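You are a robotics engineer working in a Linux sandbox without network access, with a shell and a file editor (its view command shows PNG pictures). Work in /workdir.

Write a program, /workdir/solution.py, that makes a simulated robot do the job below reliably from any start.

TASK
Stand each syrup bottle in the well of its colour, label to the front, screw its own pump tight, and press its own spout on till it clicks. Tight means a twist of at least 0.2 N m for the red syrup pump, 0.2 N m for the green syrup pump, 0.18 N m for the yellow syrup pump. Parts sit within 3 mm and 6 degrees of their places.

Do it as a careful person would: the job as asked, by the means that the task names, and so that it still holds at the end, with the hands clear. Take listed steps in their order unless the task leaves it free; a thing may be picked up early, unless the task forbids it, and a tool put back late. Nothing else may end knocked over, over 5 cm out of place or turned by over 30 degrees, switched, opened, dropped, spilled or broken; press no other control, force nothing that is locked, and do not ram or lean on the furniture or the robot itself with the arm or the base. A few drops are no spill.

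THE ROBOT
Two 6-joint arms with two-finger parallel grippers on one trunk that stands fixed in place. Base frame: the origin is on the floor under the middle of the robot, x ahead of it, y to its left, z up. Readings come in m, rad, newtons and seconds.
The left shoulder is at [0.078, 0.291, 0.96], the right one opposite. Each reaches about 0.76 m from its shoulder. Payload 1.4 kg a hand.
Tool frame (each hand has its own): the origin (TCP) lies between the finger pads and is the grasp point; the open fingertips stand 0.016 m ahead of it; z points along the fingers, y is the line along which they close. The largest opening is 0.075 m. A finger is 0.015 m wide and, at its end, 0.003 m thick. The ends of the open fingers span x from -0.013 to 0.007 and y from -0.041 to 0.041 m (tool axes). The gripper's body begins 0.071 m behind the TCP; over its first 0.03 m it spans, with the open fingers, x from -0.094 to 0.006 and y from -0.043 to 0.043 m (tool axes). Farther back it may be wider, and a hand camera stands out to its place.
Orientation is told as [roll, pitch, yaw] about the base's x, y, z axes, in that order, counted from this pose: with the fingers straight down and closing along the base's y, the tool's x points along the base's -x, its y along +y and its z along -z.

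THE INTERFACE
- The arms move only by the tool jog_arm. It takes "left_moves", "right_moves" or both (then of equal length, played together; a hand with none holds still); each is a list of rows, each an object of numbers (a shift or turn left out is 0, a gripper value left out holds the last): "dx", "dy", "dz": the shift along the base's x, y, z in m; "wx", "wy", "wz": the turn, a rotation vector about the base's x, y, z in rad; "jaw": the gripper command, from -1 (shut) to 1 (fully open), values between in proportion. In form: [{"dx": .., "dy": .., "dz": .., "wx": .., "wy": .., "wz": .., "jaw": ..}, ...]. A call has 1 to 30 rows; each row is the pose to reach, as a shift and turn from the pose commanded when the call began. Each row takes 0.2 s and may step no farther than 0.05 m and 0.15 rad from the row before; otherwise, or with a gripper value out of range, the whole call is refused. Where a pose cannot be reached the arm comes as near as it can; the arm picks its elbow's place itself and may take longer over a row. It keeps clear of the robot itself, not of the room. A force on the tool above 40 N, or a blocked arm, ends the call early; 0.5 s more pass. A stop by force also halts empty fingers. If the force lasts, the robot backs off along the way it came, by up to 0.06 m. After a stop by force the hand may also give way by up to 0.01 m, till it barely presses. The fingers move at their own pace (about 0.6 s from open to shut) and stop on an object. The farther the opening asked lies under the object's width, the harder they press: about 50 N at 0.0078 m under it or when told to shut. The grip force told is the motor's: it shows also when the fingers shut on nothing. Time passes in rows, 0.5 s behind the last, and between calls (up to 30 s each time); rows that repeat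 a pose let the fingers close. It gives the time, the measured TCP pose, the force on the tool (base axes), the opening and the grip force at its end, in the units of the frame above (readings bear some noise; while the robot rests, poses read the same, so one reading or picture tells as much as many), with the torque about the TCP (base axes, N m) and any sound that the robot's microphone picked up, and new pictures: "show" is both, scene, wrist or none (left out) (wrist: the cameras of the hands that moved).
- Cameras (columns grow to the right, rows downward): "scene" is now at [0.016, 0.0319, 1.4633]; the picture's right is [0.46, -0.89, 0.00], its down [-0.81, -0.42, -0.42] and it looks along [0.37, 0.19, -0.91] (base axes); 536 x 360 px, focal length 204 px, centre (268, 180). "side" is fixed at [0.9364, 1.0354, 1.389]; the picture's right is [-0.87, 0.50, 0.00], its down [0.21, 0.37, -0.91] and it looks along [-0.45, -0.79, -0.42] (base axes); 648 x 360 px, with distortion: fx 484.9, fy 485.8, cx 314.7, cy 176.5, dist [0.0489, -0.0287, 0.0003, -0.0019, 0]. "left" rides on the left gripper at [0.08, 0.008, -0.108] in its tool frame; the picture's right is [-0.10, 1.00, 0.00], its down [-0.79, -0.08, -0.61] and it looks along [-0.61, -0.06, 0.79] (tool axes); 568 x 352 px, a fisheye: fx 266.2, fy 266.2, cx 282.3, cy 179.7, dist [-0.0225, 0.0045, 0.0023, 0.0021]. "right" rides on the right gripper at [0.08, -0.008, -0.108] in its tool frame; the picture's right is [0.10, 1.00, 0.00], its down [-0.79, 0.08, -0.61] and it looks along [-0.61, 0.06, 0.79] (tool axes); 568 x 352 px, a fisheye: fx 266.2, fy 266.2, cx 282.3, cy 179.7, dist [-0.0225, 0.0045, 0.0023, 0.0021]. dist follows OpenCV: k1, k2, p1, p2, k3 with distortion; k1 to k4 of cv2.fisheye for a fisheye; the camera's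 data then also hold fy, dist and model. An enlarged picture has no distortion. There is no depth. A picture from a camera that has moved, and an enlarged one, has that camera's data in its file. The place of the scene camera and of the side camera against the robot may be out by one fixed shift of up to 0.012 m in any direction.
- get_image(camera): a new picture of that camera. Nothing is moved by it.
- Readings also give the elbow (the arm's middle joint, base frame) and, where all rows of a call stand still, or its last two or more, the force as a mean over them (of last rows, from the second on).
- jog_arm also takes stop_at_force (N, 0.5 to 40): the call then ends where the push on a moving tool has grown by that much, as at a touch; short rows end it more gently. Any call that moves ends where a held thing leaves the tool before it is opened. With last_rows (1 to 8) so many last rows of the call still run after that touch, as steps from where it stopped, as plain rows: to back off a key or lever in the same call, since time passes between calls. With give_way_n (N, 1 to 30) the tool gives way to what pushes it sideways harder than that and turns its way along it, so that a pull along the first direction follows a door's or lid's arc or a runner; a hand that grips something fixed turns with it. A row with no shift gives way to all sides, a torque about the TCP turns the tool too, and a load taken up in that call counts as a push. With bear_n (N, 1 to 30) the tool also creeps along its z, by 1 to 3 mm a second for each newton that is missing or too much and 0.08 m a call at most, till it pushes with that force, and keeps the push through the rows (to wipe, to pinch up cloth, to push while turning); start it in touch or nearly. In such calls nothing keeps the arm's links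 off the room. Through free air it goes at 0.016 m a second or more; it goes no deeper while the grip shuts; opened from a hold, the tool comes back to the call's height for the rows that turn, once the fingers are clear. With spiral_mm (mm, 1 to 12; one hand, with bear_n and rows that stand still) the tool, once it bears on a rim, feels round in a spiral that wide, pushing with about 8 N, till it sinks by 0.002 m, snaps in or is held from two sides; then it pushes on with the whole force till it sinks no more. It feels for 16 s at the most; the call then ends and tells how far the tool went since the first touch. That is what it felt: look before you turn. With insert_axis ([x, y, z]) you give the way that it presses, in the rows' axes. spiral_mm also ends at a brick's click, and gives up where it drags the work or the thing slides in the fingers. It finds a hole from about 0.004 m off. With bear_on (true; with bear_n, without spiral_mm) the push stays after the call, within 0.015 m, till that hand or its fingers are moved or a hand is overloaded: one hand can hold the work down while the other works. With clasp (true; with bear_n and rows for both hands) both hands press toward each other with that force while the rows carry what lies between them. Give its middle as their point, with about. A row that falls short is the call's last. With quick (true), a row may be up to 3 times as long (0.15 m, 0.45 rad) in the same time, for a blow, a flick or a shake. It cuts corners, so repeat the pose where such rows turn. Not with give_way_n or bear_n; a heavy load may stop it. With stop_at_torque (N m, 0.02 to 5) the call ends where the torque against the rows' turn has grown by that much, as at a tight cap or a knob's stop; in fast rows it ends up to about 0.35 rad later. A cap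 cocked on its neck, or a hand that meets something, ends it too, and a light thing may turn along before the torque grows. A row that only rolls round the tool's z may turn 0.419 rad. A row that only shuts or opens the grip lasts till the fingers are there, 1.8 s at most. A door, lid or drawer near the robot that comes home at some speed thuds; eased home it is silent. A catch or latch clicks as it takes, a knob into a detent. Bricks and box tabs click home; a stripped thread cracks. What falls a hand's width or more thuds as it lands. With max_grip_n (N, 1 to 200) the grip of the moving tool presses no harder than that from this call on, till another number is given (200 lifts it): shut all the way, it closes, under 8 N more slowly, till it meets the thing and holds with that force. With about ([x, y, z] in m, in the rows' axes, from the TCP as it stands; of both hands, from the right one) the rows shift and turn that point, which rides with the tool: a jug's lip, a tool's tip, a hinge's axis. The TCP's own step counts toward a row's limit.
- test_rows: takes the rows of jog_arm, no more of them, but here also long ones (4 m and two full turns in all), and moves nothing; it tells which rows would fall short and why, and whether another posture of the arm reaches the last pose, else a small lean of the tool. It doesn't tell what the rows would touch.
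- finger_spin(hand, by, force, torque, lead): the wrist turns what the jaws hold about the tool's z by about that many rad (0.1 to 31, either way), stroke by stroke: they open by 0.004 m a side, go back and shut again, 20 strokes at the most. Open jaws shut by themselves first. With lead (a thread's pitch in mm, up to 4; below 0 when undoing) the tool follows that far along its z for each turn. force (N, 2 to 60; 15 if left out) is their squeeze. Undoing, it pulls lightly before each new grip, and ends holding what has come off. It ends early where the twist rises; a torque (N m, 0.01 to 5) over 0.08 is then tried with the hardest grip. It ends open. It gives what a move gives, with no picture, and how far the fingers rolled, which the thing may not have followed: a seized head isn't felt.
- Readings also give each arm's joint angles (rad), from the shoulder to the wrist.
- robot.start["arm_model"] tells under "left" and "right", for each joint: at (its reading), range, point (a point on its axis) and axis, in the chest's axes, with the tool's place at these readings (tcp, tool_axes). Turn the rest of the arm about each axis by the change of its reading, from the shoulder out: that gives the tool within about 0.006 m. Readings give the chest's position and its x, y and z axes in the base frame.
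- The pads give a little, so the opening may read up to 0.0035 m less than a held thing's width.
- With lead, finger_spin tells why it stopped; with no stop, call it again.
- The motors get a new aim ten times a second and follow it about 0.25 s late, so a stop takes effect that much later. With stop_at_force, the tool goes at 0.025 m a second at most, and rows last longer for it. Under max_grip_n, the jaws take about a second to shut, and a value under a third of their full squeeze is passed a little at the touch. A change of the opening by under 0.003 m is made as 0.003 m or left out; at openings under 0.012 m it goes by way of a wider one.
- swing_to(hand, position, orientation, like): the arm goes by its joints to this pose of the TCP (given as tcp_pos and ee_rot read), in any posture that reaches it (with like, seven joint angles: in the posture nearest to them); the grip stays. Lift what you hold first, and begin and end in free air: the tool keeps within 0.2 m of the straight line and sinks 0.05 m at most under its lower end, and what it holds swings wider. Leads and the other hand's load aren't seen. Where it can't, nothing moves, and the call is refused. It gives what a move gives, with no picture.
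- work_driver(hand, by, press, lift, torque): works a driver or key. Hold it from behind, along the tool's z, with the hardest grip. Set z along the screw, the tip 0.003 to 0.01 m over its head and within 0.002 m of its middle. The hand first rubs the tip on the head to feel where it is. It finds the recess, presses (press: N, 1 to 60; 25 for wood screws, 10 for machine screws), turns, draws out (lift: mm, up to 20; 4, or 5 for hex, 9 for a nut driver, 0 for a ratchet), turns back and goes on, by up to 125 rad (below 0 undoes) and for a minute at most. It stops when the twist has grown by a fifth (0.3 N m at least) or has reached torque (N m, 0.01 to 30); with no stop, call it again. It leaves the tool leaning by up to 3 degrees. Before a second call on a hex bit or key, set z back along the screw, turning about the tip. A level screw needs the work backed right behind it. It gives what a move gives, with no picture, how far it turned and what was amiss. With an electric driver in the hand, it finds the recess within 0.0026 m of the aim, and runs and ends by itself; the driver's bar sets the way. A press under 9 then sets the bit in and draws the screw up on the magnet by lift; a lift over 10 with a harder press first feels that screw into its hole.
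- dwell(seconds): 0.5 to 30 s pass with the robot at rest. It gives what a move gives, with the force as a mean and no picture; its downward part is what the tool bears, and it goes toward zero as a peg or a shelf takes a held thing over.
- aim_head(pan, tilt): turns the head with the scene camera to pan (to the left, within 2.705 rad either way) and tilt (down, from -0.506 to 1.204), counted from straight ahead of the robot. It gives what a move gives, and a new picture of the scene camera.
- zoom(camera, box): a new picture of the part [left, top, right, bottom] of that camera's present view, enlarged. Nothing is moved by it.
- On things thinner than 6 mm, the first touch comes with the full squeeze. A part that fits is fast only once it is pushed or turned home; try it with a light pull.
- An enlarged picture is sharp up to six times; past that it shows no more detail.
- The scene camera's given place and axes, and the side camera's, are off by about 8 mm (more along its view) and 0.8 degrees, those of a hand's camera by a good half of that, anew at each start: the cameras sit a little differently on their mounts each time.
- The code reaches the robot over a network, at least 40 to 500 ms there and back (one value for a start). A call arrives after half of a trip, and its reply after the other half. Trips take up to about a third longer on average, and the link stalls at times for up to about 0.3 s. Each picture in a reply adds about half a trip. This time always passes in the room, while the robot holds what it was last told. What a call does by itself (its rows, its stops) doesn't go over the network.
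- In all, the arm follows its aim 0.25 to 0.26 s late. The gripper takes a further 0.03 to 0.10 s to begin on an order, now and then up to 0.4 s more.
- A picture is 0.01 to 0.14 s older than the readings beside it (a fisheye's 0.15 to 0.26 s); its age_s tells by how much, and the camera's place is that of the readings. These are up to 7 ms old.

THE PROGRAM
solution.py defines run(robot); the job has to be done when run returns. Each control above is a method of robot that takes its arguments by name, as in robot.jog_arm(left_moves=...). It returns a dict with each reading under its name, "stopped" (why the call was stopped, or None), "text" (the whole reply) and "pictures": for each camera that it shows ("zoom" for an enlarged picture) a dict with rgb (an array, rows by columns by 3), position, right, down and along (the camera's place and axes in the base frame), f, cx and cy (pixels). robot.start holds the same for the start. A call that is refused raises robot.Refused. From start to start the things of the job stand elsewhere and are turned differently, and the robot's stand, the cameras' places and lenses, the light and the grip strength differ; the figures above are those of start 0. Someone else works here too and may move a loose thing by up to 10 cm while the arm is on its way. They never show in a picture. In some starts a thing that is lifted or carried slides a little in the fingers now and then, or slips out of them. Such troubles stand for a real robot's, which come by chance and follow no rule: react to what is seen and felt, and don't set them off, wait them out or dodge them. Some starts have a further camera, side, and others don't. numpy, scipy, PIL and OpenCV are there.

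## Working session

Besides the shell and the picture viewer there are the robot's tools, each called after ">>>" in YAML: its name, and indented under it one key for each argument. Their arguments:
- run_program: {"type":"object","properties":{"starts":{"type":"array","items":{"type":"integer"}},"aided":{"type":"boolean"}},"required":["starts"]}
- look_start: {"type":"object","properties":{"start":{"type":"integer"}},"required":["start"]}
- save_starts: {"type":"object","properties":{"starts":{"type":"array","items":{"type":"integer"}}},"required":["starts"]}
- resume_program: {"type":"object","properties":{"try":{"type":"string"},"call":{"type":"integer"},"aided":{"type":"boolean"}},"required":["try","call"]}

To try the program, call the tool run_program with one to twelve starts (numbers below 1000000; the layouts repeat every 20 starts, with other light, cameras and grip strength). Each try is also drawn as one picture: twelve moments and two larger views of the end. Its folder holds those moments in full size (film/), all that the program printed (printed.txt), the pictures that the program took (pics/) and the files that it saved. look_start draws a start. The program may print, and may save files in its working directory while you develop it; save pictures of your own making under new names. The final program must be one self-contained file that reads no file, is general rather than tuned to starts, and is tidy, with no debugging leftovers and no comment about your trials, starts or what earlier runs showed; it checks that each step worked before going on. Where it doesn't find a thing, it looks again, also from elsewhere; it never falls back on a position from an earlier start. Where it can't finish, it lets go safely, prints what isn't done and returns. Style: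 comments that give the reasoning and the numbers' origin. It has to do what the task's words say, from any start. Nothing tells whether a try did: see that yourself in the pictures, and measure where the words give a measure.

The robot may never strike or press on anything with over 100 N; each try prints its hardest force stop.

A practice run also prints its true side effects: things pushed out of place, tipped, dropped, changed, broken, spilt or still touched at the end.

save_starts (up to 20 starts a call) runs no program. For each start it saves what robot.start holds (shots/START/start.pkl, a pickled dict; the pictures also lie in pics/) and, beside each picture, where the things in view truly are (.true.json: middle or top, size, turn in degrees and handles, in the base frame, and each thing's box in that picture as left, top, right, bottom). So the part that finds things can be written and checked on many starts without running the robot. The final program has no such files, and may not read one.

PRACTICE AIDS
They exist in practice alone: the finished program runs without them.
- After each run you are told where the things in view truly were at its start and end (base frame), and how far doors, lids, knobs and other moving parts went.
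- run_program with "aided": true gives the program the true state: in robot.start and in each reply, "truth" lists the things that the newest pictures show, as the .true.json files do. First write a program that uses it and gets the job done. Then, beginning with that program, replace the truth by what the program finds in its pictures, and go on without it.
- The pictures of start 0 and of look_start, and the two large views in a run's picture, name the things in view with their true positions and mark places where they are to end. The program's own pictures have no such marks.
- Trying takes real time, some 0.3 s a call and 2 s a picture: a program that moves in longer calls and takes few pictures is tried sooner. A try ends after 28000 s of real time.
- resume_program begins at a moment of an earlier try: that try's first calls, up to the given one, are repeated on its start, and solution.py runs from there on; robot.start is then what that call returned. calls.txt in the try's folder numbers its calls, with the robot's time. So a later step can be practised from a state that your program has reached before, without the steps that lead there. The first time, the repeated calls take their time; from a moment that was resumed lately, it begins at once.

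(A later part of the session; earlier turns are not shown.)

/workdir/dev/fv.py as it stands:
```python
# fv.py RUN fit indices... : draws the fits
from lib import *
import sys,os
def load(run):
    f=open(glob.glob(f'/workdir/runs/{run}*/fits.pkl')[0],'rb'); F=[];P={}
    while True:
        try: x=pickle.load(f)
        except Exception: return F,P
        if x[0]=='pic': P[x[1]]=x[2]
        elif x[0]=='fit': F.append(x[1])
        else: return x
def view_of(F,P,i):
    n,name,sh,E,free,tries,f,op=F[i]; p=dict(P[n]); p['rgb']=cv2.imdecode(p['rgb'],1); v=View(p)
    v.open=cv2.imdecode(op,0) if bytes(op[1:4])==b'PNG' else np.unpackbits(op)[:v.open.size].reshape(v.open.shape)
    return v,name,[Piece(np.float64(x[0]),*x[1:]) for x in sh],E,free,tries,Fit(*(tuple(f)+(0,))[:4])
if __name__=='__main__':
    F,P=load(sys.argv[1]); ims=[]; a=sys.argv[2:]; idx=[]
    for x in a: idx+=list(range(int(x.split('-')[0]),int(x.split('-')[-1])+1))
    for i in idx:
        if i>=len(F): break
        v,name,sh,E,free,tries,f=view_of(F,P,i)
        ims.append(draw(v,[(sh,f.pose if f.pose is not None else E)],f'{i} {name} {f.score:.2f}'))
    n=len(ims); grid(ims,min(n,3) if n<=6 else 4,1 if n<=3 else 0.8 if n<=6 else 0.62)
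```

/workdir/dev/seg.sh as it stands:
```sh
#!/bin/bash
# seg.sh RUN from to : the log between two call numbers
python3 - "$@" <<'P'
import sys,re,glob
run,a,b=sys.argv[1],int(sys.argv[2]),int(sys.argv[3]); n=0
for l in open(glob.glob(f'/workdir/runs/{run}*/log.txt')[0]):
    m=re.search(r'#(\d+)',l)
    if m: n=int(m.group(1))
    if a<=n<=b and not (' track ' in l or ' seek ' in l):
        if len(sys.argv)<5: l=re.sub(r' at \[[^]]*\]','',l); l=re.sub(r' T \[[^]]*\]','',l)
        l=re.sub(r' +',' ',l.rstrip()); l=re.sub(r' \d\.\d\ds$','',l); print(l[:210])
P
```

```bash
cd /workdir; dev/seg.sh 045_start120 769 816 | cut -c1-190
```

```text
 fit519 #769 check_ f964 score 1.00 shown 0.73 m 0.98 d [-0.47 -0.18 -0.79] [-0.3 0.01 0.79]
STEP onto_stem #769 the red spout to the red pump [509.93 195.1 878. ] left az -50 tilt 30
 #770 t1552 l n24 to [ 62.02 371.57 179.49] [ -3.52 2.35 -50.25] w26.5 F [-2.0, -0.5, -0.4]
 fit520 #771 check_ f444 score 0.63 shown 0.67 m 0.76 d [ 0.73 0.02 -0.4 ] [ 0.01 -0.35 -0.15]
 fit521 #771 first_look the stand f444 score 0.90 shown 0.95 m 0.83 d [ 7.56 -26.53 6.74] [-4.47 -1.5 -0.72]
 #772 t1557 l n13 to [ 55.09 -92.03 -22.98] [-3.41 2.71 -0.42] w26.5 F [-2.8, 0.2, -0.1]
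 fit522 #773 check_ f460 score 0.73 shown 0.73 m 0.78 d [ 0.14 -0.06 -0.12] [0.05 0.04 0.24]
 fit523 #773 look the stand f460 score 0.79 shown 0.72 m 0.80 d [-3.11 3.67 -0.36] [0.7 0.71 0.26]
 fit524 #774 check_ f660 score 0.70 shown 0.71 m 0.79 d [-0.5 0.03 0.27] [ 0.09 0.2 -0.02]
 fit525 #774 look the red pump f660 score 1.00 shown 1.00 m 0.93 d [ 0.01 0.11 -0. ] [ 0.05 -0.11 0. ]
 #775 t1561 l n7 to [ 3.25 4.01 -10.79] [ 1.28 -0.17 0.73] w26.5 F [0.2, 0.1, 1.9]
 fit526 #776 check_ f460 score 0.74 shown 0.74 m 0.80 d [ 0.51 -0.03 -0.27] [-0.07 -0.13 0.02]
 fit527 #776 look the stand f460 score 0.79 shown 0.68 m 0.80 d [-0.85 1.59 -0.4 ] [-0.03 -0.01 0.26]
 fit528 #777 check_ f676 score 0.70 shown 0.72 m 0.79 d [-0.5 0.03 0.26] [ 0.11 0.11 -0.01]
 fit529 #777 look the red pump f676 score 1.00 shown 0.97 m 0.94 d [0.05 0.1 0.07] [ 0.03 -0.08 0. ]
OFF the red spout [-0.17 -4.98 31.07] [-0.93 0.03 -0.78] F [0.2 0.1 1.9]
 #778 t1565 l n10 to [ 0.17 4.98 -12.07] [0. 0. 0.] w26.5 F [0.0, 0.0, 1.1]
 fit530 #779 check_ f458 score 0.74 shown 0.72 m 0.82 d [ 0.43 -0.06 -0.18] [-0.1 -0.08 0.08]
 fit531 #779 look the stand f458 score 0.83 shown 0.74 m 0.82 d [-0.09 0.2 0.09] [-0.11 -0.09 -0.04]
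 fit532 #780 check_ f753 score 0.71 shown 0.72 m 0.80 d [-0.5 0.04 0.22] [ 0.06 0.12 -0.06]
 fit533 #780 look the red pump f753 score 1.00 shown 0.84 m 0.95 d [-0.15 0.16 0.14] [ 0.03 -0.11 0. ]
OFF the red spout [-0.31 -0.09 19.36] [-0.7 0.21 -0.13] F [0. 0. 1.1]
 #781 t1569 l n7 to [ 0.31 0.09 -6.86] [0. 0. 0.] w26.5 F [-0.1, 0.0, 0.9]
 fit534 #782 check_ f458 score 0.72 shown 0.72 m 0.77 d [ 0.42 0.01 -0.17] [-0.03 -0.07 0.01]
 fit535 #782 look the stand f458 score 0.83 shown 0.74 m 0.82 d [ 0.52 -0.43 -0.02] [-0.12 -0.09 -0.09]
 fit536 #783 check_ f804 score 0.70 shown 0.70 m 0.81 d [-0.53 0.01 0.19] [ 0.09 0.15 -0. ]
 fit537 #783 look the red pump f804 score 1.00 shown 0.77 m 0.94 d [-0.14 0.13 0.06] [ 0.06 -0.12 -0. ]
OFF the red spout [ 0.07 2.09 12.18] [-0.61 0.22 0.14] F [-0.1 0. 0.9]
 #784 t1574 l n11 to [-0.07 -2.09 -7.18] [0. 0. 0.] w26.5 F [-0.4, 1.3, 9.4]
 #785 t1577 l n11 to [-5.67 3.63 -9.05] [1.19 1.7 0.11] w26.5 F [-2.6, 0.6, 15.3]
 fit538 #786 check_ f458 score 0.63 shown 0.70 m 0.76 d [ 0.53 -0.04 -0.19] [-0.1 -0.14 0.07]
 fit539 #786 look the stand f458 score 0.68 shown 0.59 m 0.68 d [-0.77 -0.42 -2.47] [-0.27 0.4 -0.19]
 fit540 #787 check_ f738 score 0.60 shown 0.68 m 0.76 d [-0.41 0.03 0.17] [ 0.1 0.05 -0.03]
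 fit541 #787 look the red pump f738 score 0.77 shown 0.74 m 0.59 d [-0.17 0.68 -6.49] [0.12 0.12 0. ]
OFF the red spout [ 3.35 -0.89 9.22] [-0.8 -0.19 0.22] F [-2.6 0.6 15.3]
 #788 t1582 l n12 to [ 4.45 -3.31 23.53] [-0.39 -1.08 0.09] w26.5 F [-1.6, -0.4, -1.6]
 fit542 #789 check_ f466 score 0.71 shown 0.73 m 0.76 d [ 0.54 0.05 -0.27] [-0.01 -0.01 -0.18]
 fit543 #789 look the stand f466 score 0.69 shown 0.72 m 0.71 d [2.24 0.1 9.9 ] [ 0.45 -0.54 0.01]
 fit544 #790 check_ f767 score 0.73 shown 0.70 m 0.82 d [-0.7 0.02 0.35] [0.08 0.09 0.02]
 fit545 #790 look the red pump f767 score 1.00 shown 0.74 m 0.83 d [ 1.71 -1.61 15.15] [0.37 0.08 0. ]
OFF the red spout [ 0.58 -0.3 0.29] [-0.18 0.48 0.01] F [-1.6 -0.4 -1.6]
 #791 t1587 l n13 to [-0.58 0.3 18.71] [0. 0. 0.] w26.5 F [3.1, -0.5, -0.5]
 fit546 #792 check_ f458 score 0.93 shown 0.69 m 0.92 d [ 0.35 -0.03 -0.11] [-0.2 -0.12 -0.06]
 fit547 #792 look the stand f458 score 0.68 shown 0.77 m 0.69 d [ -1.28 -1.45 -14.91] [ 0.15 -0.45 0.09]
 fit548 #793 check_ f713 score 0.71 shown 0.73 m 0.81 d [-0.27 0.02 0.08] [0.11 0.04 0.01]
 fit549 #793 look the red pump f713 score 0.08 shown 0.84 m 0.17 d [ 0.65 -1.5 10.75] [ 0.05 -0.04 -0. ]
OFF the red spout [ 0.5 1.42 32.32] [0.28 1.17 0.07] F [ 3.1 -0.5 -0.5]
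 #794 t1592 l n13 to [ -0.5 -1.42 -19.82] [0. 0. 0.] w26.5 F [-1.0, 1.0, 10.7]
 fit550 #795 check_ f462 score 0.57 shown 0.72 m 0.47 d [ 1.7 -0.62 -1.18] [-0.32 0.27 1.29]
 fit551 #795 check_load f462 score 0.62 shown 0.71 m 0.49 d [1.95 0.15 4.8 ] [3.51 0.46 2.03]
 fit552 #795 check_load f462 score 0.73 shown 0.73 m 0.51 d [ 3.26 -0.58 4.29] [-0.46 0.81 1.55]
 fit553 #795 check_load f462 score 0.51 shown 0.74 m 0.44 d [ 3.53 -1.26 4.1 ] [-5.32 0.57 1.54]
 fit554 #795 check_load f462 score 0.65 shown 0.73 m 0.48 d [ 1.59 0.18 -1.01] [3.35 0.49 2.07]
 fit555 #795 check_load f462 score 0.75 shown 0.73 m 0.53 d [ 2.76 -0.57 -1.41] [-0.53 0.92 1.37]
 fit556 #795 check_load f462 score 0.53 shown 0.74 m 0.44 d [ 2.33 -1.3 -1.47] [-4.68 0.36 1.18]
 fit557 #795 check_load f462 score 0.65 shown 0.73 m 0.48 d [ 0.91 0.24 -6.65] [3.27 0.5 2.21]
 fit558 #795 check_load f462 score 0.67 shown 0.72 m 0.49 d [ 1.94 -0.58 -7.05] [-0.58 0.82 1.36]
 fit559 #795 check_load f462 score 0.63 shown 0.75 m 0.46 d [ 1.01 -1.43 -6.82] [-4.87 0.3 0.41]
 fit560 #795 look the stand f462 score 0.55 shown 0.60 m 0.62 d [-0.23 -0.44 -3.13] [-0.05 0.48 -0.09]
 fit561 #796 check_ f681 score 0.61 shown 0.74 m 0.50 d [ 0.19 0.03 -0.15] [-0.39 0.3 0.42]
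 fit562 #796 check_load f681 score 0.72 shown 0.74 m 0.53 d [-0.29 0.56 6.48] [5.03 1.07 0.33]
 fit563 #796 check_load f681 score 0.69 shown 0.73 m 0.55 d [0.71 0.1 5.99] [-0.9 1.31 0.54]
 fit564 #796 check_load f681 score 0.72 shown 0.74 m 0.51 d [ 1.54 -0.49 5.63] [-7.11 1.37 0.34]
 fit565 #796 check_load f681 score 0.72 shown 0.73 m 0.55 d [-0.35 0.58 0.5 ] [4.63 1.06 0.6 ]
 fit566 #796 check_load f681 score 0.76 shown 0.73 m 0.58 d [0.06 0.18 0.39] [-0.96 1.55 0.1 ]
 fit567 #796 check_load f681 score 0.62 shown 0.75 m 0.49 d [ 0.19 -0.53 0.13] [-6.22 1.02 -0.29]
 fit568 #796 check_load f681 score 0.72 shown 0.74 m 0.54 d [-0.61 0.65 -5.35] [4.6 1.06 0.46]
 fit569 #796 check_load f681 score 0.81 shown 0.73 m 0.58 d [-0.35 0.17 -5.38] [-0.81 1.62 0.01]
 fit570 #796 check_load f681 score 0.63 shown 0.73 m 0.50 d [-0.34 -0.57 -5.65] [-6.06 0.96 -0.53]
 fit571 #796 look the red pump f681 score 0.12 shown 0.90 m 0.22 d [-0.1 -0.45 11.09] [0.01 0.03 0. ]
OFF the red spout [ 4.77 -4.5 26.77] [-0.86 1.16 1.26] F [-1. 1. 10.7]
 #797 t1602 l n26 to [ -4.77 4.5 -21.77] [0. 0. 0.] w26.5 F [1.1, -5.2, 12.9]
 #798 t1605 l n13 to [ -6.78 4.39 -10.86] [1.42 2.08 0.34] w26.5 F [0.4, -6.9, 16.1]
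 fit572 #799 check_ f466 score 0.23 shown 0.75 m 0.24 d [-1.24 -0.69 -2. ] [-0.44 0.09 1.34]
 fit573 #799 check_load f466 score 0.16 shown 0.84 m 0.25 d [ 2.75 0.12 -0.91] [ 1.45 -0.19 2.32]
 fit574 #799 check_load f466 score 0.12 shown 0.81 m 0.24 d [-1.76 -0.31 1.13] [-0.04 -0.04 0.71]
 fit575 #799 check_load f466 score 0.19 shown 0.85 m 0.24 d [ 1.8 0.13 -0.87] [ 0.36 0.09 -0.04]
 fit576 #799 check_load f466 score 0.30 shown 0.67 m 0.28 d [ 3.68 -0.27 10.02] [-0.39 0.09 1.34]
 fit577 #799 check_load f466 score 0.36 shown 0.69 m 0.27 d [5.23 1.04 9.1 ] [ 0.61 0.27 -7.06]
 fit578 #799 check_load f466 score 0.23 shown 0.76 m 0.21 d [-2.96 -1.21 0.27] [-1.25 -0.06 1.05]
 fit579 #799 check_load f466 score 0.37 shown 0.68 m 0.27 d [ 5.19 -0.39 2.89] [-1.9 0.57 0.65]
 fit580 #799 check_load f466 score 0.32 shown 0.66 m 0.27 d [ 4.37 -0.28 3.64] [-1.65 0.44 -0.24]
 fit581 #799 check_load f466 score 0.12 shown 0.64 m 0.20 d [ 2.53 -1.21 4.87] [-0.73 0.61 3.05]
 fit582 #799 look the stand f466 score 0.50 shown 0.26 m 0.53 d [-4.4 2.45 -4.24] [ 0.08 1.17 -0.76]
 fit583 #800 check_ f603 score 0.21 shown 0.77 m 0.17 d [-2.61 -0.65 -1.01] [ 0.21 -0.05 1.48]
 fit584 #800 check_load f603 score 0.19 shown 0.86 m 0.24 d [ 2.22 0.1 -0.56] [ 0.68 -0.2 2.17]
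 fit585 #800 check_load f603 score 0.13 shown 0.84 m 0.22 d [-0.05 -0.16 0.26] [ 2.15 -0.27 1.61]
 fit586 #800 check_load f603 score 0.16 shown 0.83 m 0.23 d [-0.52 -0.31 0.61] [-2.16 0.19 -0.03]
 fit587 #800 check_load f603 score 0.41 shown 0.69 m 0.25 d [5.25 0.55 9.31] [ 2.24 0.22 -6.93]
 fit588 #800 check_load f603 score 0.30 shown 0.67 m 0.22 d [ 4.55 -0.08 9.6 ] [-1.95 0.36 0.34]
 fit589 #800 check_load f603 score 0.27 shown 0.74 m 0.20 d [-4.41 -1.07 1.4 ] [-1.29 -0.01 0.7 ]
 fit590 #800 check_load f603 score 0.33 shown 0.70 m 0.24 d [ 5.13 -0.54 2.93] [-3.92 0.64 0.56]
 fit591 #800 check_load f603 score 0.38 shown 0.68 m 0.28 d [5.06 0.98 3.15] [ 0.54 0.45 -7.33]
 fit592 #800 check_load f603 score 0.15 shown 0.65 m 0.20 d [ 3.24 -1.32 4.27] [-2.05 1.02 4.42]
SAID the red spout is not seen in the fingers
 #801 t1611 l n11 to [ 32.49 -27.95 51.53] [-7.69 -9.1 -1.73] w26.5 F [-0.4, 0.6, -1.9]
STEP onto_stem #801 the red spout to the red pump [509.93 195.1 878. ] left az -52 tilt 32
 #802 t1614 l n11 to [-85.26 102.04 20.11] [ 6.79 5.12 -0.49] w26.5 F [-0.1, 0.2, -0.8]
 fit593 #803 check_ f453 score 0.32 shown 0.73 m 0.30 d [-1.6 -0.57 -2.61] [-0.05 -0.49 1.67]
 fit594 #803 check_load f453 score 0.28 shown 0.78 m 0.27 d [ 3.12 0.87 -1.33] [ 2.03 -0.17 0.13]
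 fit595 #803 check_load f453 score 0.43 shown 0.79 m 0.34 d [ 5.18 -0.56 5.49] [ 1.08 10.72 0.45]
 fit596 #803 check_load f453 score 0.33 shown 0.77 m 0.31 d [ 5.15 -1.16 5.25] [-3.3 9.58 -0.61]
 fit597 #803 check_load f453 score 0.79 shown 0.70 m 0.58 d [1.44 0.19 3.75] [ 7. 18.07 -0.49]
 fit598 #803 check_load f453 score 0.64 shown 0.73 m 0.61 d [ 3.08 -0.23 2.09] [ 0.66 15.59 -0.24]
 fit599 #803 check_load f453 score 0.35 shown 0.75 m 0.35 d [ 3.44 -1. 1.01] [-3.91 12.37 -0.08]
 fit600 #803 check_load f453 score 0.81 shown 0.71 m 0.56 d [ 1.46 0.24 -2.31] [ 7.01 17.92 -0.33]
 fit601 #803 check_load f453 score 0.81 shown 0.68 m 0.73 d [-1.66 -0.58 0.32] [ 0.32 21.72 2.76]
 fit602 #803 check_load f453 score 0.75 shown 0.68 m 0.58 d [-0.72 -0.56 -0.37] [-5.96 20.59 1.22]
SLID #803 the red spout [-1.47 0.02 1.58] [ 0.32 21.72 2.76]
 fit603 #803 first_look the stand f453 score 0.62 shown 0.95 m 0.63 d [ 8.11 -4.09 12.86] [-0.72 -2.19 0.76]
 #804 t1620 l n13 to [ 60.5 -84.4 -12.41] [-2.04 -0.78 0.33] w26.5 F [-2.4, 0.1, -1.1]
 fit604 #805 check_ f470 score 0.86 shown 0.68 m 0.83 d [-0.51 -0.2 0.25] [-0.47 0.69 1.7 ]
 fit605 #805 look the stand f470 score 0.58 shown 0.73 m 0.62 d [-1.64 3.12 -2.04] [0.65 0.64 0.05]
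 fit606 #806 check_ f677 score 0.87 shown 0.68 m 0.87 d [-0.22 0.02 -0.03] [ 0.25 -0.06 0.16]
 fit607 #806 look the red pump f677 score 0.01 shown 1.00 m 0.07 d [-0.65 0.58 -1.7 ] [ 0.01 0.01 -0. ]
 #807 t1628 l n30 to [ 2.98 2.51 -16.19] [-17.01 -14.78 -2.52] w26.5 F [1.0, 0.8, 0.2]
 fit608 #808 check_ f470 score 0.78 shown 0.66 m 0.84 d [ 0.12 0.44 -0.09] [ 0.42 -0.22 -0.4 ]
 fit609 #808 look the stand f470 score 0.49 shown 0.36 m 0.53 d [ 3.47 1.92 -3.04] [-0.31 -0.42 -0.08]
 fit610 #809 check_ f626 score 0.72 shown 0.68 m 0.81 d [-0.36 -0.02 0.02] [ 0.18 -0.07 -0.14]
 fit611 #809 look the red pump f626 score 0.02 shown 1.00 m 0.13 d [-2.28 0.72 6.64] [ 0.02 -0.02 -0. ]
OFF the red spout [-5.83 3.99 28.19] [ 1.81 -0.18 0.56] F [1. 0.8 0.2]
 #810 t1633 l n9 to [ 5.83 -3.99 -9.19] [0. 0. 0.] w26.5 F [-1.3, 0.9, 3.4]
 fit612 #811 check_ f473 score 0.73 shown 0.68 m 0.81 d [-0.24 0.06 0.18] [-0.88 0.08 0.37]
 fit613 #811 look the stand f473 score 0.45 shown 0.27 m 0.48 d [-0.01 -1.34 -1.55] [ 0.01 0.32 -1.24]
 fit614 #812 check_ f616 score 0.73 shown 0.69 m 0.80 d [-0.3 -0.01 0.01] [-0.05 0.03 0. ]
 fit615 #812 look the red pump f616 score 0.00 shown 1.00 m 0.10 d [-0.15 0.33 -0.32] [ 0.02 -0.02 0. ]
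OFF the red spout [ 2.77 0.61 27.76] [ 0.19 -1.19 1.54] F [-1.3 0.9 3.4]
 #813 t1637 l n11 to [ -2.77 -0.61 -15.26] [0. 0. 0.] w26.5 F [-1.6, 1.5, 9.9]
 fit616 #814 check_ f606 score 0.72 shown 0.73 m 0.63 d [ 3.5 -0.35 0.11] [-3.41 0.43 0.01]
 fit617 #814 check_load f606 score 0.68 shown 0.75 m 0.67 d [5. 0.17 6.07] [ 2.76 -0.08 -0.02]
 fit618 #814 check_load f606 score 0.68 shown 0.75 m 0.65 d [ 4.67 -0.14 6.17] [-4.83 0.66 0.01]
 fit619 #814 check_load f606 score 0.66 shown 0.74 m 0.59 d [ 4.51 -0.34 6.29] [-12.08 1.37 0.02]
 fit620 #814 check_load f606 score 0.73 shown 0.75 m 0.70 d [ 4.9 -0.11 0.06] [ 2.66 -0.1 1.76]
 fit621 #814 check_load f606 score 0.66 shown 0.75 m 0.64 d [ 4.37 -0.24 0.18] [-4.49 0.64 0.01]
 fit622 #814 check_load f606 score 0.63 shown 0.75 m 0.55 d [ 4.66 -1.21 0.28] [-10.71 1.26 1.58]
 fit623 #814 check_load f606 score 0.73 shown 0.74 m 0.70 d [ 5.08 0.29 -5.93] [ 2.64 -0.12 0.05]
 fit624 #814 check_load f606 score 0.66 shown 0.76 m 0.63 d [ 3.95 -0.38 -5.82] [-4.09 0.64 -0.02]
 fit625 #814 check_load f606 score 0.56 shown 0.73 m 0.50 d [ 4.75 -1.57 -5.87] [-8.62 0.89 1.19]
SLID #814 the red spout [ 5.08 0.17 -0. ] [-5.33 0.64 0.04]
 fit626 #814 look the red pump f606 score 0.00 shown 1.00 m 0.13 d [-0.15 0.03 0.75] [0.05 0.03 0. ]
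SAID the red pump is not where it was
 #815 t1641 l n9 to [ 9.1 -8.15 44.37] [-2.78 -4.15 -1.32] w26.5 F [0.3, 0.0, -2.3]
 #816 t1645 l n14 to [-133.15 138.19 -73.17] [ 5.39 9.54 54.88] w26.3 F [-0.2, 0.8, 5.0]
```

```bash
cd /workdir/dev; grep -E "#78[4-9] t|#79[1-7] t" ../runs/045_start120/log.txt | cut -c1-260; grep -n "snap\|click" ../runs/045_start120/calls.txt | head; python3 fv.py 045_start120 537 539 540 541 543 545 547 549
```

```text
  #784 t1574 l n11 to [-0.07 -2.09 -7.18] [0. 0. 0.]  at [505.9 188.2 906.2] w26.5 F [-0.4, 1.3, 9.4] T [0.0, 0.04, -0.01]  
  #785 t1577 l n11 to [-5.67  3.63 -9.05] [1.19 1.7  0.11]  at [508.9 186.3 905.1] w26.5 F [-2.6, 0.6, 15.3] T [-0.08, 0.05, -0.03]  
  #788 t1582 l n12 to [ 4.45 -3.31 23.53] [-0.39 -1.08  0.09]  at [506.1 188.6 913.6] w26.5 F [-1.6, -0.4, -1.6] T [-0.07, -0.02, -0.04]  
  #791 t1587 l n13 to [-0.58  0.3  18.71] [0. 0. 0.]  at [503.6 190.7 931.2] w26.5 F [3.1, -0.5, -0.5] T [0.0, 0.02, 0.03]  
  #794 t1592 l n13 to [ -0.5   -1.42 -19.82] [0. 0. 0.]  at [506.2 186.6 923.4] w26.5 F [-1.0, 1.0, 10.7] T [-0.1, 0.33, -0.02]  
  #797 t1602 l n26 to [ -4.77   4.5  -21.77] [0. 0. 0.]  at [521.5 173.1 911.2] w26.5 F [1.1, -5.2, 12.9] T [-0.03, 0.12, -0.04]  
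```

View /workdir/tmp/a.png

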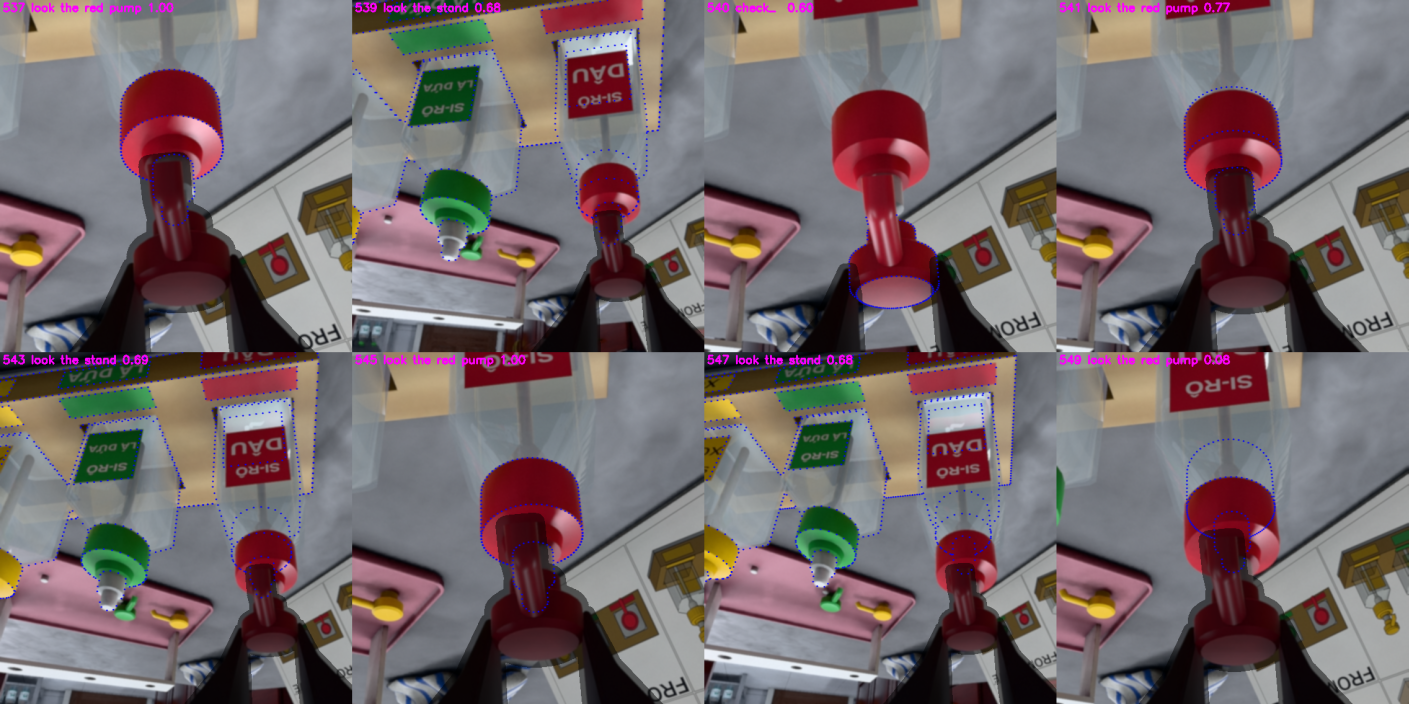

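```bash
cd /workdir; dev/seg.sh 045_start120 857 892 | grep -v "check_load" | cut -c1-170; echo; dev/seg.sh 045_start120 1018 1040 | cut -c1-170
```

```text
 #857 t1787 l n7 to [ 0.35 -0.19 25.34] [-0.12 -0.28 -0. ] w27.5 F [0.0, 0.3, -0.6]
 fit717 #858 check_ f1090 score 0.30 shown 0.70 m 0.30 d [-2.85 -0.11 1.12] [-2.7 1.66 0.35]
SLID #858 the green spout [-0.93 0.3 -0.52] [-9.16 -0.21 -0.04]
STEP onto_stem #858 the green spout to the green pump [445.07 140.46 878. ] left az -50 tilt 39
 #859 t1795 l n25 to [-90.17 309.86 99.41] [ 3.64 -0.68 46.31] w27.5 F [-0.9, 0.1, 0.6]
 fit727 #860 check_ f301 score 0.92 shown 0.71 m 0.86 d [ 1.05 -0.05 -0.07] [ 0.06 0.55 -0.18]
 fit728 #860 first_look the stand f301 score 0.69 shown 0.93 m 0.71 d [-1.52 -1.39 -3.46] [-1.9 -0.68 -0.11]
 #861 t1801 l n17 to [ 49.63 -58.56 56.78] [-2.07 0.78 0.02] w27.5 F [0.6, 0.5, 0.9]
 fit729 #862 check_ f332 score 0.97 shown 0.78 m 0.93 d [ 0.21 -0.03 -0.07] [-0.22 -0.68 -0.04]
 fit730 #862 look the stand f332 score 0.62 shown 0.79 m 0.66 d [-0.52 1.12 0.69] [0.69 0.59 0.09]
 fit731 #863 check_ f608 score 1.00 shown 0.74 m 0.96 d [-0.73 0. 0.09] [0.2 0.2 0.02]
 fit732 #863 look the green pump f608 score 1.00 shown 1.00 m 0.94 d [-0.13 -0.27 -0.2 ] [ 0.07 -0.07 0. ]
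 #864 t1805 l n7 to [ 0.45 -0.46 -11.33] [ 0.97 -0.17 0.24] w27.5 F [0.8, 0.4, 1.1]
 fit733 #865 check_ f326 score 1.00 shown 0.74 m 0.95 d [0.25 0.02 0.05] [ 0.16 -0.08 -0.07]
 fit734 #865 look the stand f326 score 0.65 shown 0.84 m 0.68 d [-0.28 0.07 -0.06] [-0.07 -0.09 -0.07]
 fit735 #866 check_ f660 score 0.99 shown 0.74 m 0.95 d [-0.21 0.04 -0.06] [0.16 0.07 0.18]
 fit736 #866 look the green pump f660 score 1.00 shown 1.00 m 0.94 d [-0.11 -0.22 -0.07] [ 0.08 -0.09 0. ]
OFF the green spout [ 0.9 0.77 28.91] [ 0.32 -0.08 0.38] F [0.8 0.4 1.1]
 #867 t1809 l n8 to [-0.9 -0.77 -9.91] [0. 0. 0.] w27.5 F [0.1, 0.0, 1.0]
 fit737 #868 check_ f312 score 1.00 shown 0.75 m 0.92 d [ 0.89 0.04 -0.19] [ 0.51 -0.08 0.01]
 fit738 #868 look the stand f312 score 0.67 shown 0.89 m 0.71 d [-0.32 0.32 0.3 ] [-0.05 -0.05 0.04]
 fit739 #869 check_ f708 score 0.97 shown 0.76 m 0.95 d [-0.74 -0.02 0.15] [-0.14 0.12 0.05]
 fit740 #869 look the green pump f708 score 1.00 shown 0.92 m 0.95 d [-0. -0.13 0.05] [ 0.01 -0.05 -0. ]
OFF the green spout [-0.59 -1.28 18.7 ] [ 0.82 -0.46 0.18] F [0.1 0. 1. ]
 #870 t1813 l n7 to [ 0.59 1.28 -6.2 ] [0. 0. 0.] w27.5 F [1.1, 0.4, 1.2]
 fit741 #871 check_ f308 score 1.00 shown 0.75 m 0.93 d [ 0.73 0.02 -0.15] [ 0.4 -0.07 -0.09]
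 fit742 #871 look the stand f308 score 0.68 shown 0.91 m 0.71 d [-0.77 1.4 -0.22] [-0.08 0.03 0.19]
 fit743 #872 check_ f748 score 0.97 shown 0.76 m 0.94 d [-0.82 -0.03 0.17] [-0.27 0.12 0.1 ]
 fit744 #872 look the green pump f748 score 1.00 shown 0.88 m 0.95 d [-0.06 -0.14 0.08] [ 0.05 -0.07 -0. ]
OFF the green spout [-1.72 -0.66 13.15] [ 0.9 -0.5 0.22] F [1.1 0.4 1.2]
 #873 t1818 l n12 to [ 1.72 0.66 -8.15] [0. 0. 0.] w27.5 F [0.0, -0.1, 0.6]
 #874 t1822 l n14 to [ -9.67 4.41 -10.64] [1.09 2.65 0.42] w27.5 F [-2.1, 0.3, 3.2]
 fit745 #875 check_ f299 score 0.96 shown 0.77 m 0.84 d [ 0.5 0.01 -0.17] [ 0.34 -0.07 -0.09]
 fit746 #875 look the stand f299 score 0.68 shown 0.91 m 0.72 d [-0.94 0.77 -0.77] [-0.2 0.04 0.04]
 fit747 #876 check_ f825 score 0.92 shown 0.72 m 0.86 d [-1.08 0.02 0.35] [ 0.05 -0.09 -0.01]
 fit748 #876 look the green pump f825 score 1.00 shown 0.71 m 0.96 d [-0.19 -0.34 -0.16] [ 0.21 -0.08 -0. ]
OFF the green spout [0.54 0. 1.46] [ 0.65 -1.1 0.41] F [-2.1 0.3 3.2]
STEP press_home #876 the green spout to the green pump [445.07 140.46 878. ] left az -50 tilt 39
 #877 t1826 l n8 to [-3.41 1.28 -6.31] [0.29 0.68 0.51] w27.0 F [-1.6, 0.1, 12.1]
 #878 t1829 l n9 to [-5.05 2.37 -5.53] [0.58 1.36 0.22] w26.8 F [-2.7, 1.2, 15.7]
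 #879 t1832 l n9 to [-5.29 2.35 -5.84] [0.56 1.44 0.23] w26.6 F [-3.9, 1.9, 19.4]
 #880 t1834 l n9 to [-5.05 2.53 -5.72] [0.64 1.37 0.21] w26.6 F [-5.2, 2.1, 20.1]
 #881 t1836 l n8 to [-4.71 2.42 -4.99] [0.61 1.22 0.19] w26.6 F [-4.6, 1.2, 22.5]
 #882 t1839 l n9 to [-5.02 2.32 -5.22] [0.56 1.3 0.19] w26.5 F [-7.4, 2.0, 27.2]
 #883 t1841 l n8 to [-4.53 2.44 -4.64] [0.62 1.13 0.15] w26.5 F [-9.9, 4.3, 31.5]
 #884 t1848 l n30 to [ 29.05 -13.89 31.4 ] [-3.44 -7.72 -1.2 ] w26.5 F [1.1, -0.5, 6.1]
 #885 t1851 l n11 to [ 7.75 -3.7 8.37] [-0.92 -2.06 -0.32] w26.5 F [1.7, -0.3, 3.1]
 #886 t1852 l n3 to [0. 0. 0.] [0. 0. 0.] w44.5 F [-0.4, 0.1, 0.5]
 #887 t1855 l n9 to [-42.77 33.26 68.98] [-0.55 -0.59 0.53] w44.5 F [0.8, 0.1, -1.5]
 fit749 #888 look the stand f370 score 0.72 shown 1.00 m 0.72 d [ 1.21 -1.24 1.76] [-0.52 -0.76 -0.31]
 fit750 #889 look the green spout f1570 score 0.73 shown 1.00 m 0.80 d [ 0.05 -0.21 1.34] [ 0.26 0.05 -0.13]
SEEN the green spout [-0.18 -0.03 35.33] yaw -0.1
SAID the green spout does not click
 #890 t1861 l n17 to [-173.53 321.36 32.72] [-0.91 25.16 89.8 ] w44.5 F [-1.7, -1.5, -0.8]

 #1018 t2230 r n23 to [-245.26 -260.73 50.86] [ -2.86 1.84 -129.79] w48.8 F [-0.3, 0.8, -0.7]
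STEP take #1018 the green spout [444.94 140.21 879.33] left az -10 tilt 30
 #1019 t2237 l n19 to [ 117.84 -341.28 -36.9 ] [ -0.2 -13.13 -50.53] w44.5 F [-1.0, 0.7, -0.5]
 fit1023 #1020 first_look the stand f395 score 0.69 shown 1.00 m 0.71 d [-0.6 4.32 -4.08] [0.6 0.12 0.19]
 #1021 t2242 l n11 to [62.76 -8.3 17.9 ] [ 0.37 -0.87 0.9 ] w44.5 F [0.5, 0.6, -1.2]
 fit1024 #1022 look the stand f431 score 0.66 shown 0.93 m 0.66 d [ 0.16 -1. -0.48] [-0.4 -0.1 -0.03]
 fit1025 #1023 look the green spout f1488 score 0.91 shown 1.00 m 0.82 d [ 0.47 2.82 -0.4 ] [ 0.23 0.21 -12.26]
 #1024 t2246 l n7 to [ 20.92 6.43 -42.24] [ -0.78 1.28 -12.66] w44.5 F [0.0, -0.7, 0.3]
 fit1026 #1025 look the stand f359 score 0.69 shown 1.00 m 0.62 d [ 8.78 -3.77 0.14] [-0.6 -0.45 12.24]
 fit1027 #1026 look the green spout f1357 score 0.99 shown 1.00 m 0.87 d [ 0.71 2.89 -0.34] [ 0.12 0.21 -12.27]
 #1027 t2251 l n8 to [ 25.48 -10.22 -38.49] [-0.82 -0.05 -0.19] {'stop_at_force': 12} w44.5 F [-1.0, -0.1, -0.3]
 fit1028 #1028 look the stand f330 score 0.70 shown 0.96 m 0.63 d [ 6.87 -5.26 0.47] [-0.19 -0.33 12.21]
 fit1029 #1029 look the green spout f1141 score 0.95 shown 0.88 m 0.85 d [ 0.37 2.88 -0.21] [ 0.26 0.24 -11.51]
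 #1030 t2255 l n9 to [ 0.72 -5.64 -0.19] [0. 0. 0.] w44.5 F [-2.2, -0.2, 0.6]
 #1031 t2257 l n5 to [-0.61 -1.7 0.1 ] [0. 0. 0.] w44.5 F [-0.5, 0.3, 0.1]
 #1032 t2258 l n3 to [0. 0. 0.] [0. 0. 0.] {'max_grip_n': 45} w26.5 F [-0.4, 0.4, 0.1]
STEP press_home #1032 the green spout to the green pump [444.94 140.21 879.33] left az -12 tilt 30
 #1033 t2261 l n12 to [-7.67 3.54 -9.67] [ 0.94 2.32 -0.57] w26.5 F [-3.2, 0.4, 10.3]
 #1034 t2263 l n7 to [-3.71 1.72 -4.25] [ 0.47 0.99 -0.01] w26.5 F [-3.6, 0.9, 14.4] {'heard': 'snap'}
 #1035 t2267 l n13 to [ 9.04 -4.04 10.3 ] [-1.1 -2.43 0.01] w26.5 F [-0.5, 0.5, 0.9]
 #1036 t2268 l n3 to [0. 0. 0.] [0. 0. 0.] w44.5 F [-0.4, 0.4, 0.5]
 #1037 t2271 l n9 to [-38.45 6.21 80.37] [-0.57 -0.94 -0.52] w44.5 F [-0.1, 0.8, -0.1]
 fit1030 #1038 look the stand f420 score 0.70 shown 0.97 m 0.65 d [-3.38 2.65 0.17] [ 0.25 0.35 11.5 ]
 fit1031 #1039 look the green spout f1357 score 0.98 shown 1.00 m 0.87 d [ 0.61 2.74 -1.15] [ 0.09 -0.11 -11.54]
SEEN the green spout [ 0.13 -0.43 34.21] yaw -11.7
SAID the green spout has clicked, but seems 1 mm and 12 degrees off
 #1040 t2276 l n15 to [-182.3 349.5 18.32] [ 3. 13.78 63.38] w44.5 F [-0.5, -0.7, -1.2]
SAID Not in place: the red spout
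```

```bash
cd /workdir; dev/seg.sh 045_start131 773 806 | grep -v "check_load" | cut -c1-170; echo ...; dev/seg.sh 045_start131 878 940 | grep -v "check_load" | grep -v " #.* [lr] n" | cut -c1-170 
```

```text
STEP take #773 the green spout [515.9 365.87 734. ] left az 91 tilt 20
 #774 t1914 l n18 to [ 295.32 -167.35 -152.58] [ 3.18 -0.88 51.31] w44.5 F [-0.2, 0.4, 0.5]
 fit653 #775 first_look the green spout f824 score 1.00 shown 1.00 m 0.87 d [-16.05 11.69 -1.18] [ 0.9 3.93 -0.72]
 #776 t1917 l n7 to [11.12 9.33 -8.32] [ 3.76 -0.9 -0.59] w44.5 F [-1.8, 0.6, -0.9]
 fit654 #777 look the green spout f1290 score 0.87 shown 1.00 m 0.86 d [0.71 0.42 1.56] [-0.1 0.08 0.07]
 #778 t1920 l n6 to [ 0.41 14.62 -40.3 ] [ 0.13 0.06 -0.2 ] w44.5 F [0.3, -0.4, 0.1] {'heard': 'thud'}
 fit655 #779 look the green spout f1134 score 0.00 shown 1.00 m 0.00 d [-0. 0. -0.] [0. 0. 0.]
SAID the green spout is not where it was
 #780 t1922 l n3 to [0. 0. 0.] [0. 0. 0.] w44.5 F [0.5, -0.3, -0.6]
 #781 t1926 l n10 to [ 0.64 -30.74 84.89] [-0.02 -0.02 0.2 ] w44.5 F [0.0, -0.2, -1.1]
 #782 t1930 l n15 to [-297.82 182.98 110.89] [ -3.02 4.86 -51.49] w44.5 F [-0.1, 0.6, -0.2]
 #786 t1940 r n21 to [208.64 419.21 -48.02] [ 1.58 -0.31 -19.28] w49.0 F [-1.1, -1.5, -0.2]
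 fit664 #787 first_look the rack f380 score 0.98 shown 0.92 m 0.93 d [ 6.13 3.77 -5.34] [ 1.46 -2.74 1.96]
 #789 t1946 r n17 to [-213.53 -421.86 43.32] [-2.84 3.44 21.19] w49.0 F [-0.5, 1.0, -0.2]
 #790 t1952 r n23 to [263.95 270.85 -49.3 ] [ -1.43 7.19 140.71] w49.0 F [-0.5, -0.2, 0.7]
 fit666 #791 first_look the stand f621 score 0.94 shown 0.64 m 0.85 d [-1.55 -4.26 2.62] [-0.42 -0.65 -0.13]
 #793 t1960 r n23 to [-262.36 -272.99 48.84] [ 1.8 -6.23 -139.9 ] w49.0 F [-1.2, 1.2, -0.7]
STEP take #793 the green spout [419.84 350.33 734. ] left az 102 tilt 10
 #794 t1965 l n15 to [ 203.03 -168.13 -146.72] [-7.26 -1.52 61.18] w44.5 F [-0.3, 0.5, 0.5]
 fit671 #795 first_look the green spout f814 score 0.32 shown 1.00 m 0.32 d [-4.05 2.38 -1.94] [-6.74 4.2 1.95]
SAID the green spout is not where it was
 #796 t1970 l n13 to [-201.72 166.5 148.76] [ 7.01 1.07 -60.94] w44.5 F [-0.9, -0.6, -1.0]
 #800 t1980 r n23 to [159.26 457.33 -49.48] [ 0.31 -0.55 -10.89] w49.0 F [-1.6, -1.5, -0.6]
 fit680 #801 first_look the rack f415 score 0.95 shown 0.88 m 0.90 d [ 1.48 -1.45 2.15] [ 0.35 -0.02 0.44]
 #803 t1986 r n17 to [-160.9 -455.98 50.31] [-0.67 0.23 10.16] w49.0 F [-1.6, 1.3, -0.5]
 #804 t1992 r n23 to [265.93 270.6 -47.97] [ -2.58 6.27 140.72] w49.0 F [-3.0, -1.0, -2.0]
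 fit682 #805 first_look the stand f624 score 0.95 shown 0.64 m 0.85 d [ 0.29 -4.75 0.61] [-0.01 -0.32 -0.36]
...
STEP take #878 the green spout [419.83 349.56 734. ] left az 82 tilt 20
 fit753 #880 first_look the green spout f835 score 0.39 shown 1.00 m 0.34 d [-18.87 12.19 -14.41] [-5.28 4.93 -6.67]
SAID the green spout is not where it was
 fit761 #886 first_look the stand f516 score 0.85 shown 0.65 m 0.89 d [ 12.16 12.82 -12.07] [ 1.83 -2.61 -0.77]
STEP take #891 the green spout [435.62 344.65 734. ] left az 88 tilt 20
 fit770 #893 first_look the green spout f838 score 0.48 shown 1.00 m 0.45 d [-4.47 -6.55 -4.79] [-6.23 -1.81 4.25]
 fit771 #895 look the green spout f1324 score 0.32 shown 1.00 m 0.30 d [ 5.54 -1.36 0.98] [-0.14 -1.86 -0.61]
SAID the green spout is not where it was
 fit779 #901 first_look the stand f512 score 0.73 shown 0.62 m 0.84 d [-1.19 25.76 10.32] [-6.25 1.94 -4.22]
STEP take #906 the green spout [435.61 342.73 734. ] left az 75 tilt 20
 fit788 #908 first_look the green spout f833 score 0.42 shown 1.00 m 0.39 d [-8.09 -8.93 -9.01] [-12.23 -5.67 3.11]
 fit789 #910 look the green spout f1286 score 0.40 shown 1.00 m 0.35 d [ 6.6 -1.5 -2.1] [-0.56 -0.3 -1.47]
 fit790 #912 look the green spout f1125 score 0.44 shown 1.00 m 0.35 d [ 5.84 -10.84 0.57] [ 0.11 -3.3 -1.26]
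 fit791 #914 look the green spout f947 score 0.12 shown 1.00 m 0.16 d [-1.51 -0.84 -1.15] [-0.38 0.86 0.15]
SAID the green spout is not where it was
STEP take #920 the green spout [427.93 344.61 734. ] left az 85 tilt 30
 fit799 #922 first_look the green spout f924 score 0.37 shown 1.00 m 0.29 d [-39.99 43.38 -25.01] [-6.28 8.13 0.03]
SAID the green spout is not where it was
STEP take #926 the green spout [427.86 344.82 734. ] left az 97 tilt 30
 fit807 #928 first_look the green spout f560 score 0.41 shown 1.00 m 0.37 d [-16.36 28.68 -1.7 ] [-0.62 2.62 -5.19]
 fit808 #930 look the green spout f1354 score 0.30 shown 1.00 m 0.28 d [11.29 2.38 -0.68] [-0.05 -0.13 -1.77]
SAID the green spout is not where it was
STEP take #934 the green spout [427.85 344.82 734. ] left az 97 tilt 30
 fit816 #936 first_look the green spout f933 score 0.33 shown 1.00 m 0.32 d [ 0.54 13.33 0.48] [ 2.17 -0.57 1.63]
SAID the green spout is not where it was
SAID Not in place: the green spout
```

```bash
cd /workdir/dev; python3 fv.py 045_start131 653 654 655 671 770 788; grep -n "spout" ../runs/045_start131/printed.txt | head -3; ls ../runs/045_start131 ../runs/045_start131/film | head -40
```

```text
1:the green spout is not where it was
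2:the green spout is not where it was
3:the green spout is not where it was
../runs/045_start131:
calls.txt
film
film.png
fits.pkl
log.txt
pics
printed.txt
solution.py

../runs/045_start131/film:
00_0s.png
01_76s.png
02_133s.png
03_226s.png
04_361s.png
05_573s.png
06_790s.png
07_1083s.png
08_1334s.png
09_1650s.png
10_1940s.png
11_2339s.png
```

View /workdir/tmp/a.png

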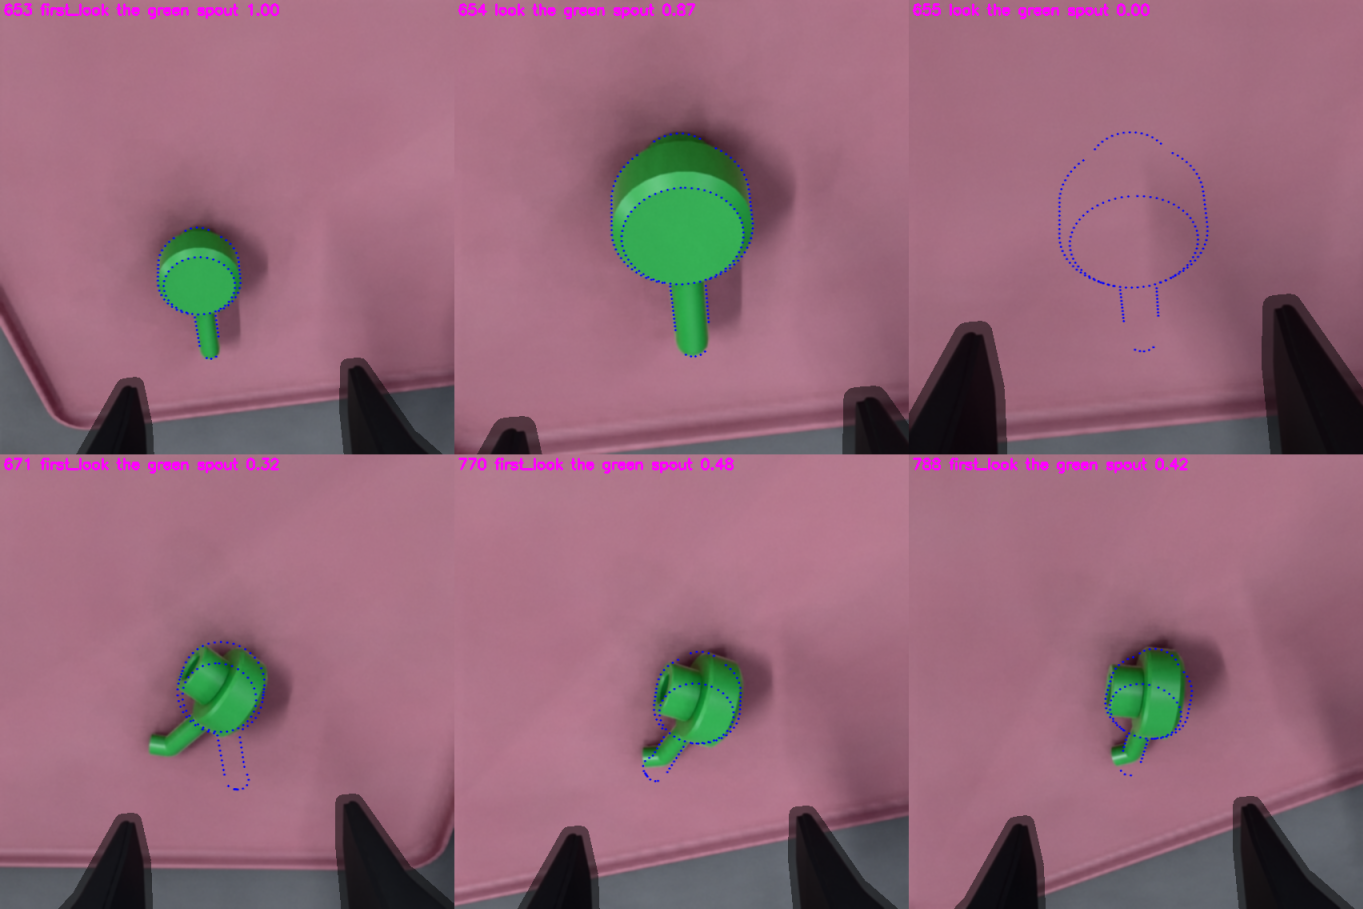

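```bash
cd /workdir/runs; grep -l "thud" */log.txt | tr '\n' ' '; echo; for f in 03[0-9]_*/log.txt 045*/log.txt; do grep -H -A3 "thud" $f | grep -v " fit" | cut -c1-60,150-260 | head -4; done | head -40; echo; grep -H "not where it was" 0[23]*/printed.txt 045*/printed.txt | sort | uniq -c | cut -c1-110
```

```text
034_start59/log.txt 039_start114/log.txt 043_start10/log.txt 043_start11/log.txt 043_start12/log.txt 043_start13/log.txt 043_start20/log.txt 043_start22/log.txt 043_start23/log.txt 043_start26/log.txt 043_start27/log.txt 043_start29/log.txt 044_start10/log.txt 045_start131/log.txt 
034_start59/log.txt:  #237 t498 r n13 to [ 74.55 -16.9  -66. -0.01] stopped in row 10 (right hand): the held thing left the tool; the commanded pose is now the measured on
034_start59/log.txt-SAID the red pump has slipped out of the
034_start59/log.txt-  #238 t499 r n3 to [0. 0. 0.] [0. 0. 0.
034_start59/log.txt-  #239 t504 r n19 to [-235.12 -101.32   2, -0.04, -0.02]  
039_start114/log.txt:  #169 t338 l n18 to [ -9.96 311.93 -332] stopped in row 18 (left hand): the held thing left the tool; the commanded pose is now the measured one {'he
039_start114/log.txt-SAID the green pump has slipped out of 
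039_start114/log.txt-  #170 t339 l n3 to [0. 0. 0.] [0. 0. 0
039_start114/log.txt-  #171 t342 l n10 to [-50.25   8.55  742, -0.01]  
045_start131/log.txt:  #778 t1920 l n6 to [  0.41  14.62 -40 0.02]  {'heard': 'thud'}
045_start131/log.txt-SAID the green spout is not where it wa
045_start131/log.txt-  #780 t1922 l n3 to [0. 0. 0.] [0. 0. 

      1 020_start0/printed.txt:    raise Lost(f"{guide} is not where it was")
      1 020_start0/printed.txt:<run_path>.Lost: the yellow pump is not where it was
      1 030_start0/printed.txt:    raise Lost(f"{guide} is not where it was")
      1 030_start0/printed.txt:<run_path>.Lost: the yellow spout is not where it was
      7 034_start40/printed.txt:the green spout is not where it was
      1 034_start40/printed.txt:the stand is not where it was
      4 034_start59/printed.txt:the stand is not where it was
      1 035_start65/printed.txt:the red bottle is not where it was
      1 035_start66/printed.txt:the rack is not where it was
      2 035_start66/printed.txt:the stand is not where it was
      3 035_start68/printed.txt:the stand is not where it was
      1 035_start71/printed.txt:the stand is not where it was
      4 035_start71/printed.txt:the yellow bottle is not where it was
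      1 035_start74/printed.txt:the rack is not where it was
      4 035_start78/printed.txt:the green bottle is not where it was
      2 035_start78/printed.txt:the stand is not where it was
      1 035_start78/printed.txt:the yellow bottle is not where it was
      2 036_start65/printed.txt:the red bottle is not where it was
      4 037_start58/printed.txt:the green spout is not where it was
      1 037_start58/printed.txt:the red bottle is not where it was
      2 039_start118/printed.txt:the green spout is not where it was
      2 039_start118/printed.txt:the yellow spout is not where it was
      1 039_start119/printed.txt:the rack is not where it was
      1 045_start120/printed.txt:the red pump is not where it was
      1 045_start120/printed.txt:the stand is not where it was
      2 045_start125/printed.txt:the red bottle is not where it was
      1 045_start127/printed.txt:the stand is not where it was
      8 045_start131/printed.txt:the green spout is not where it was
```

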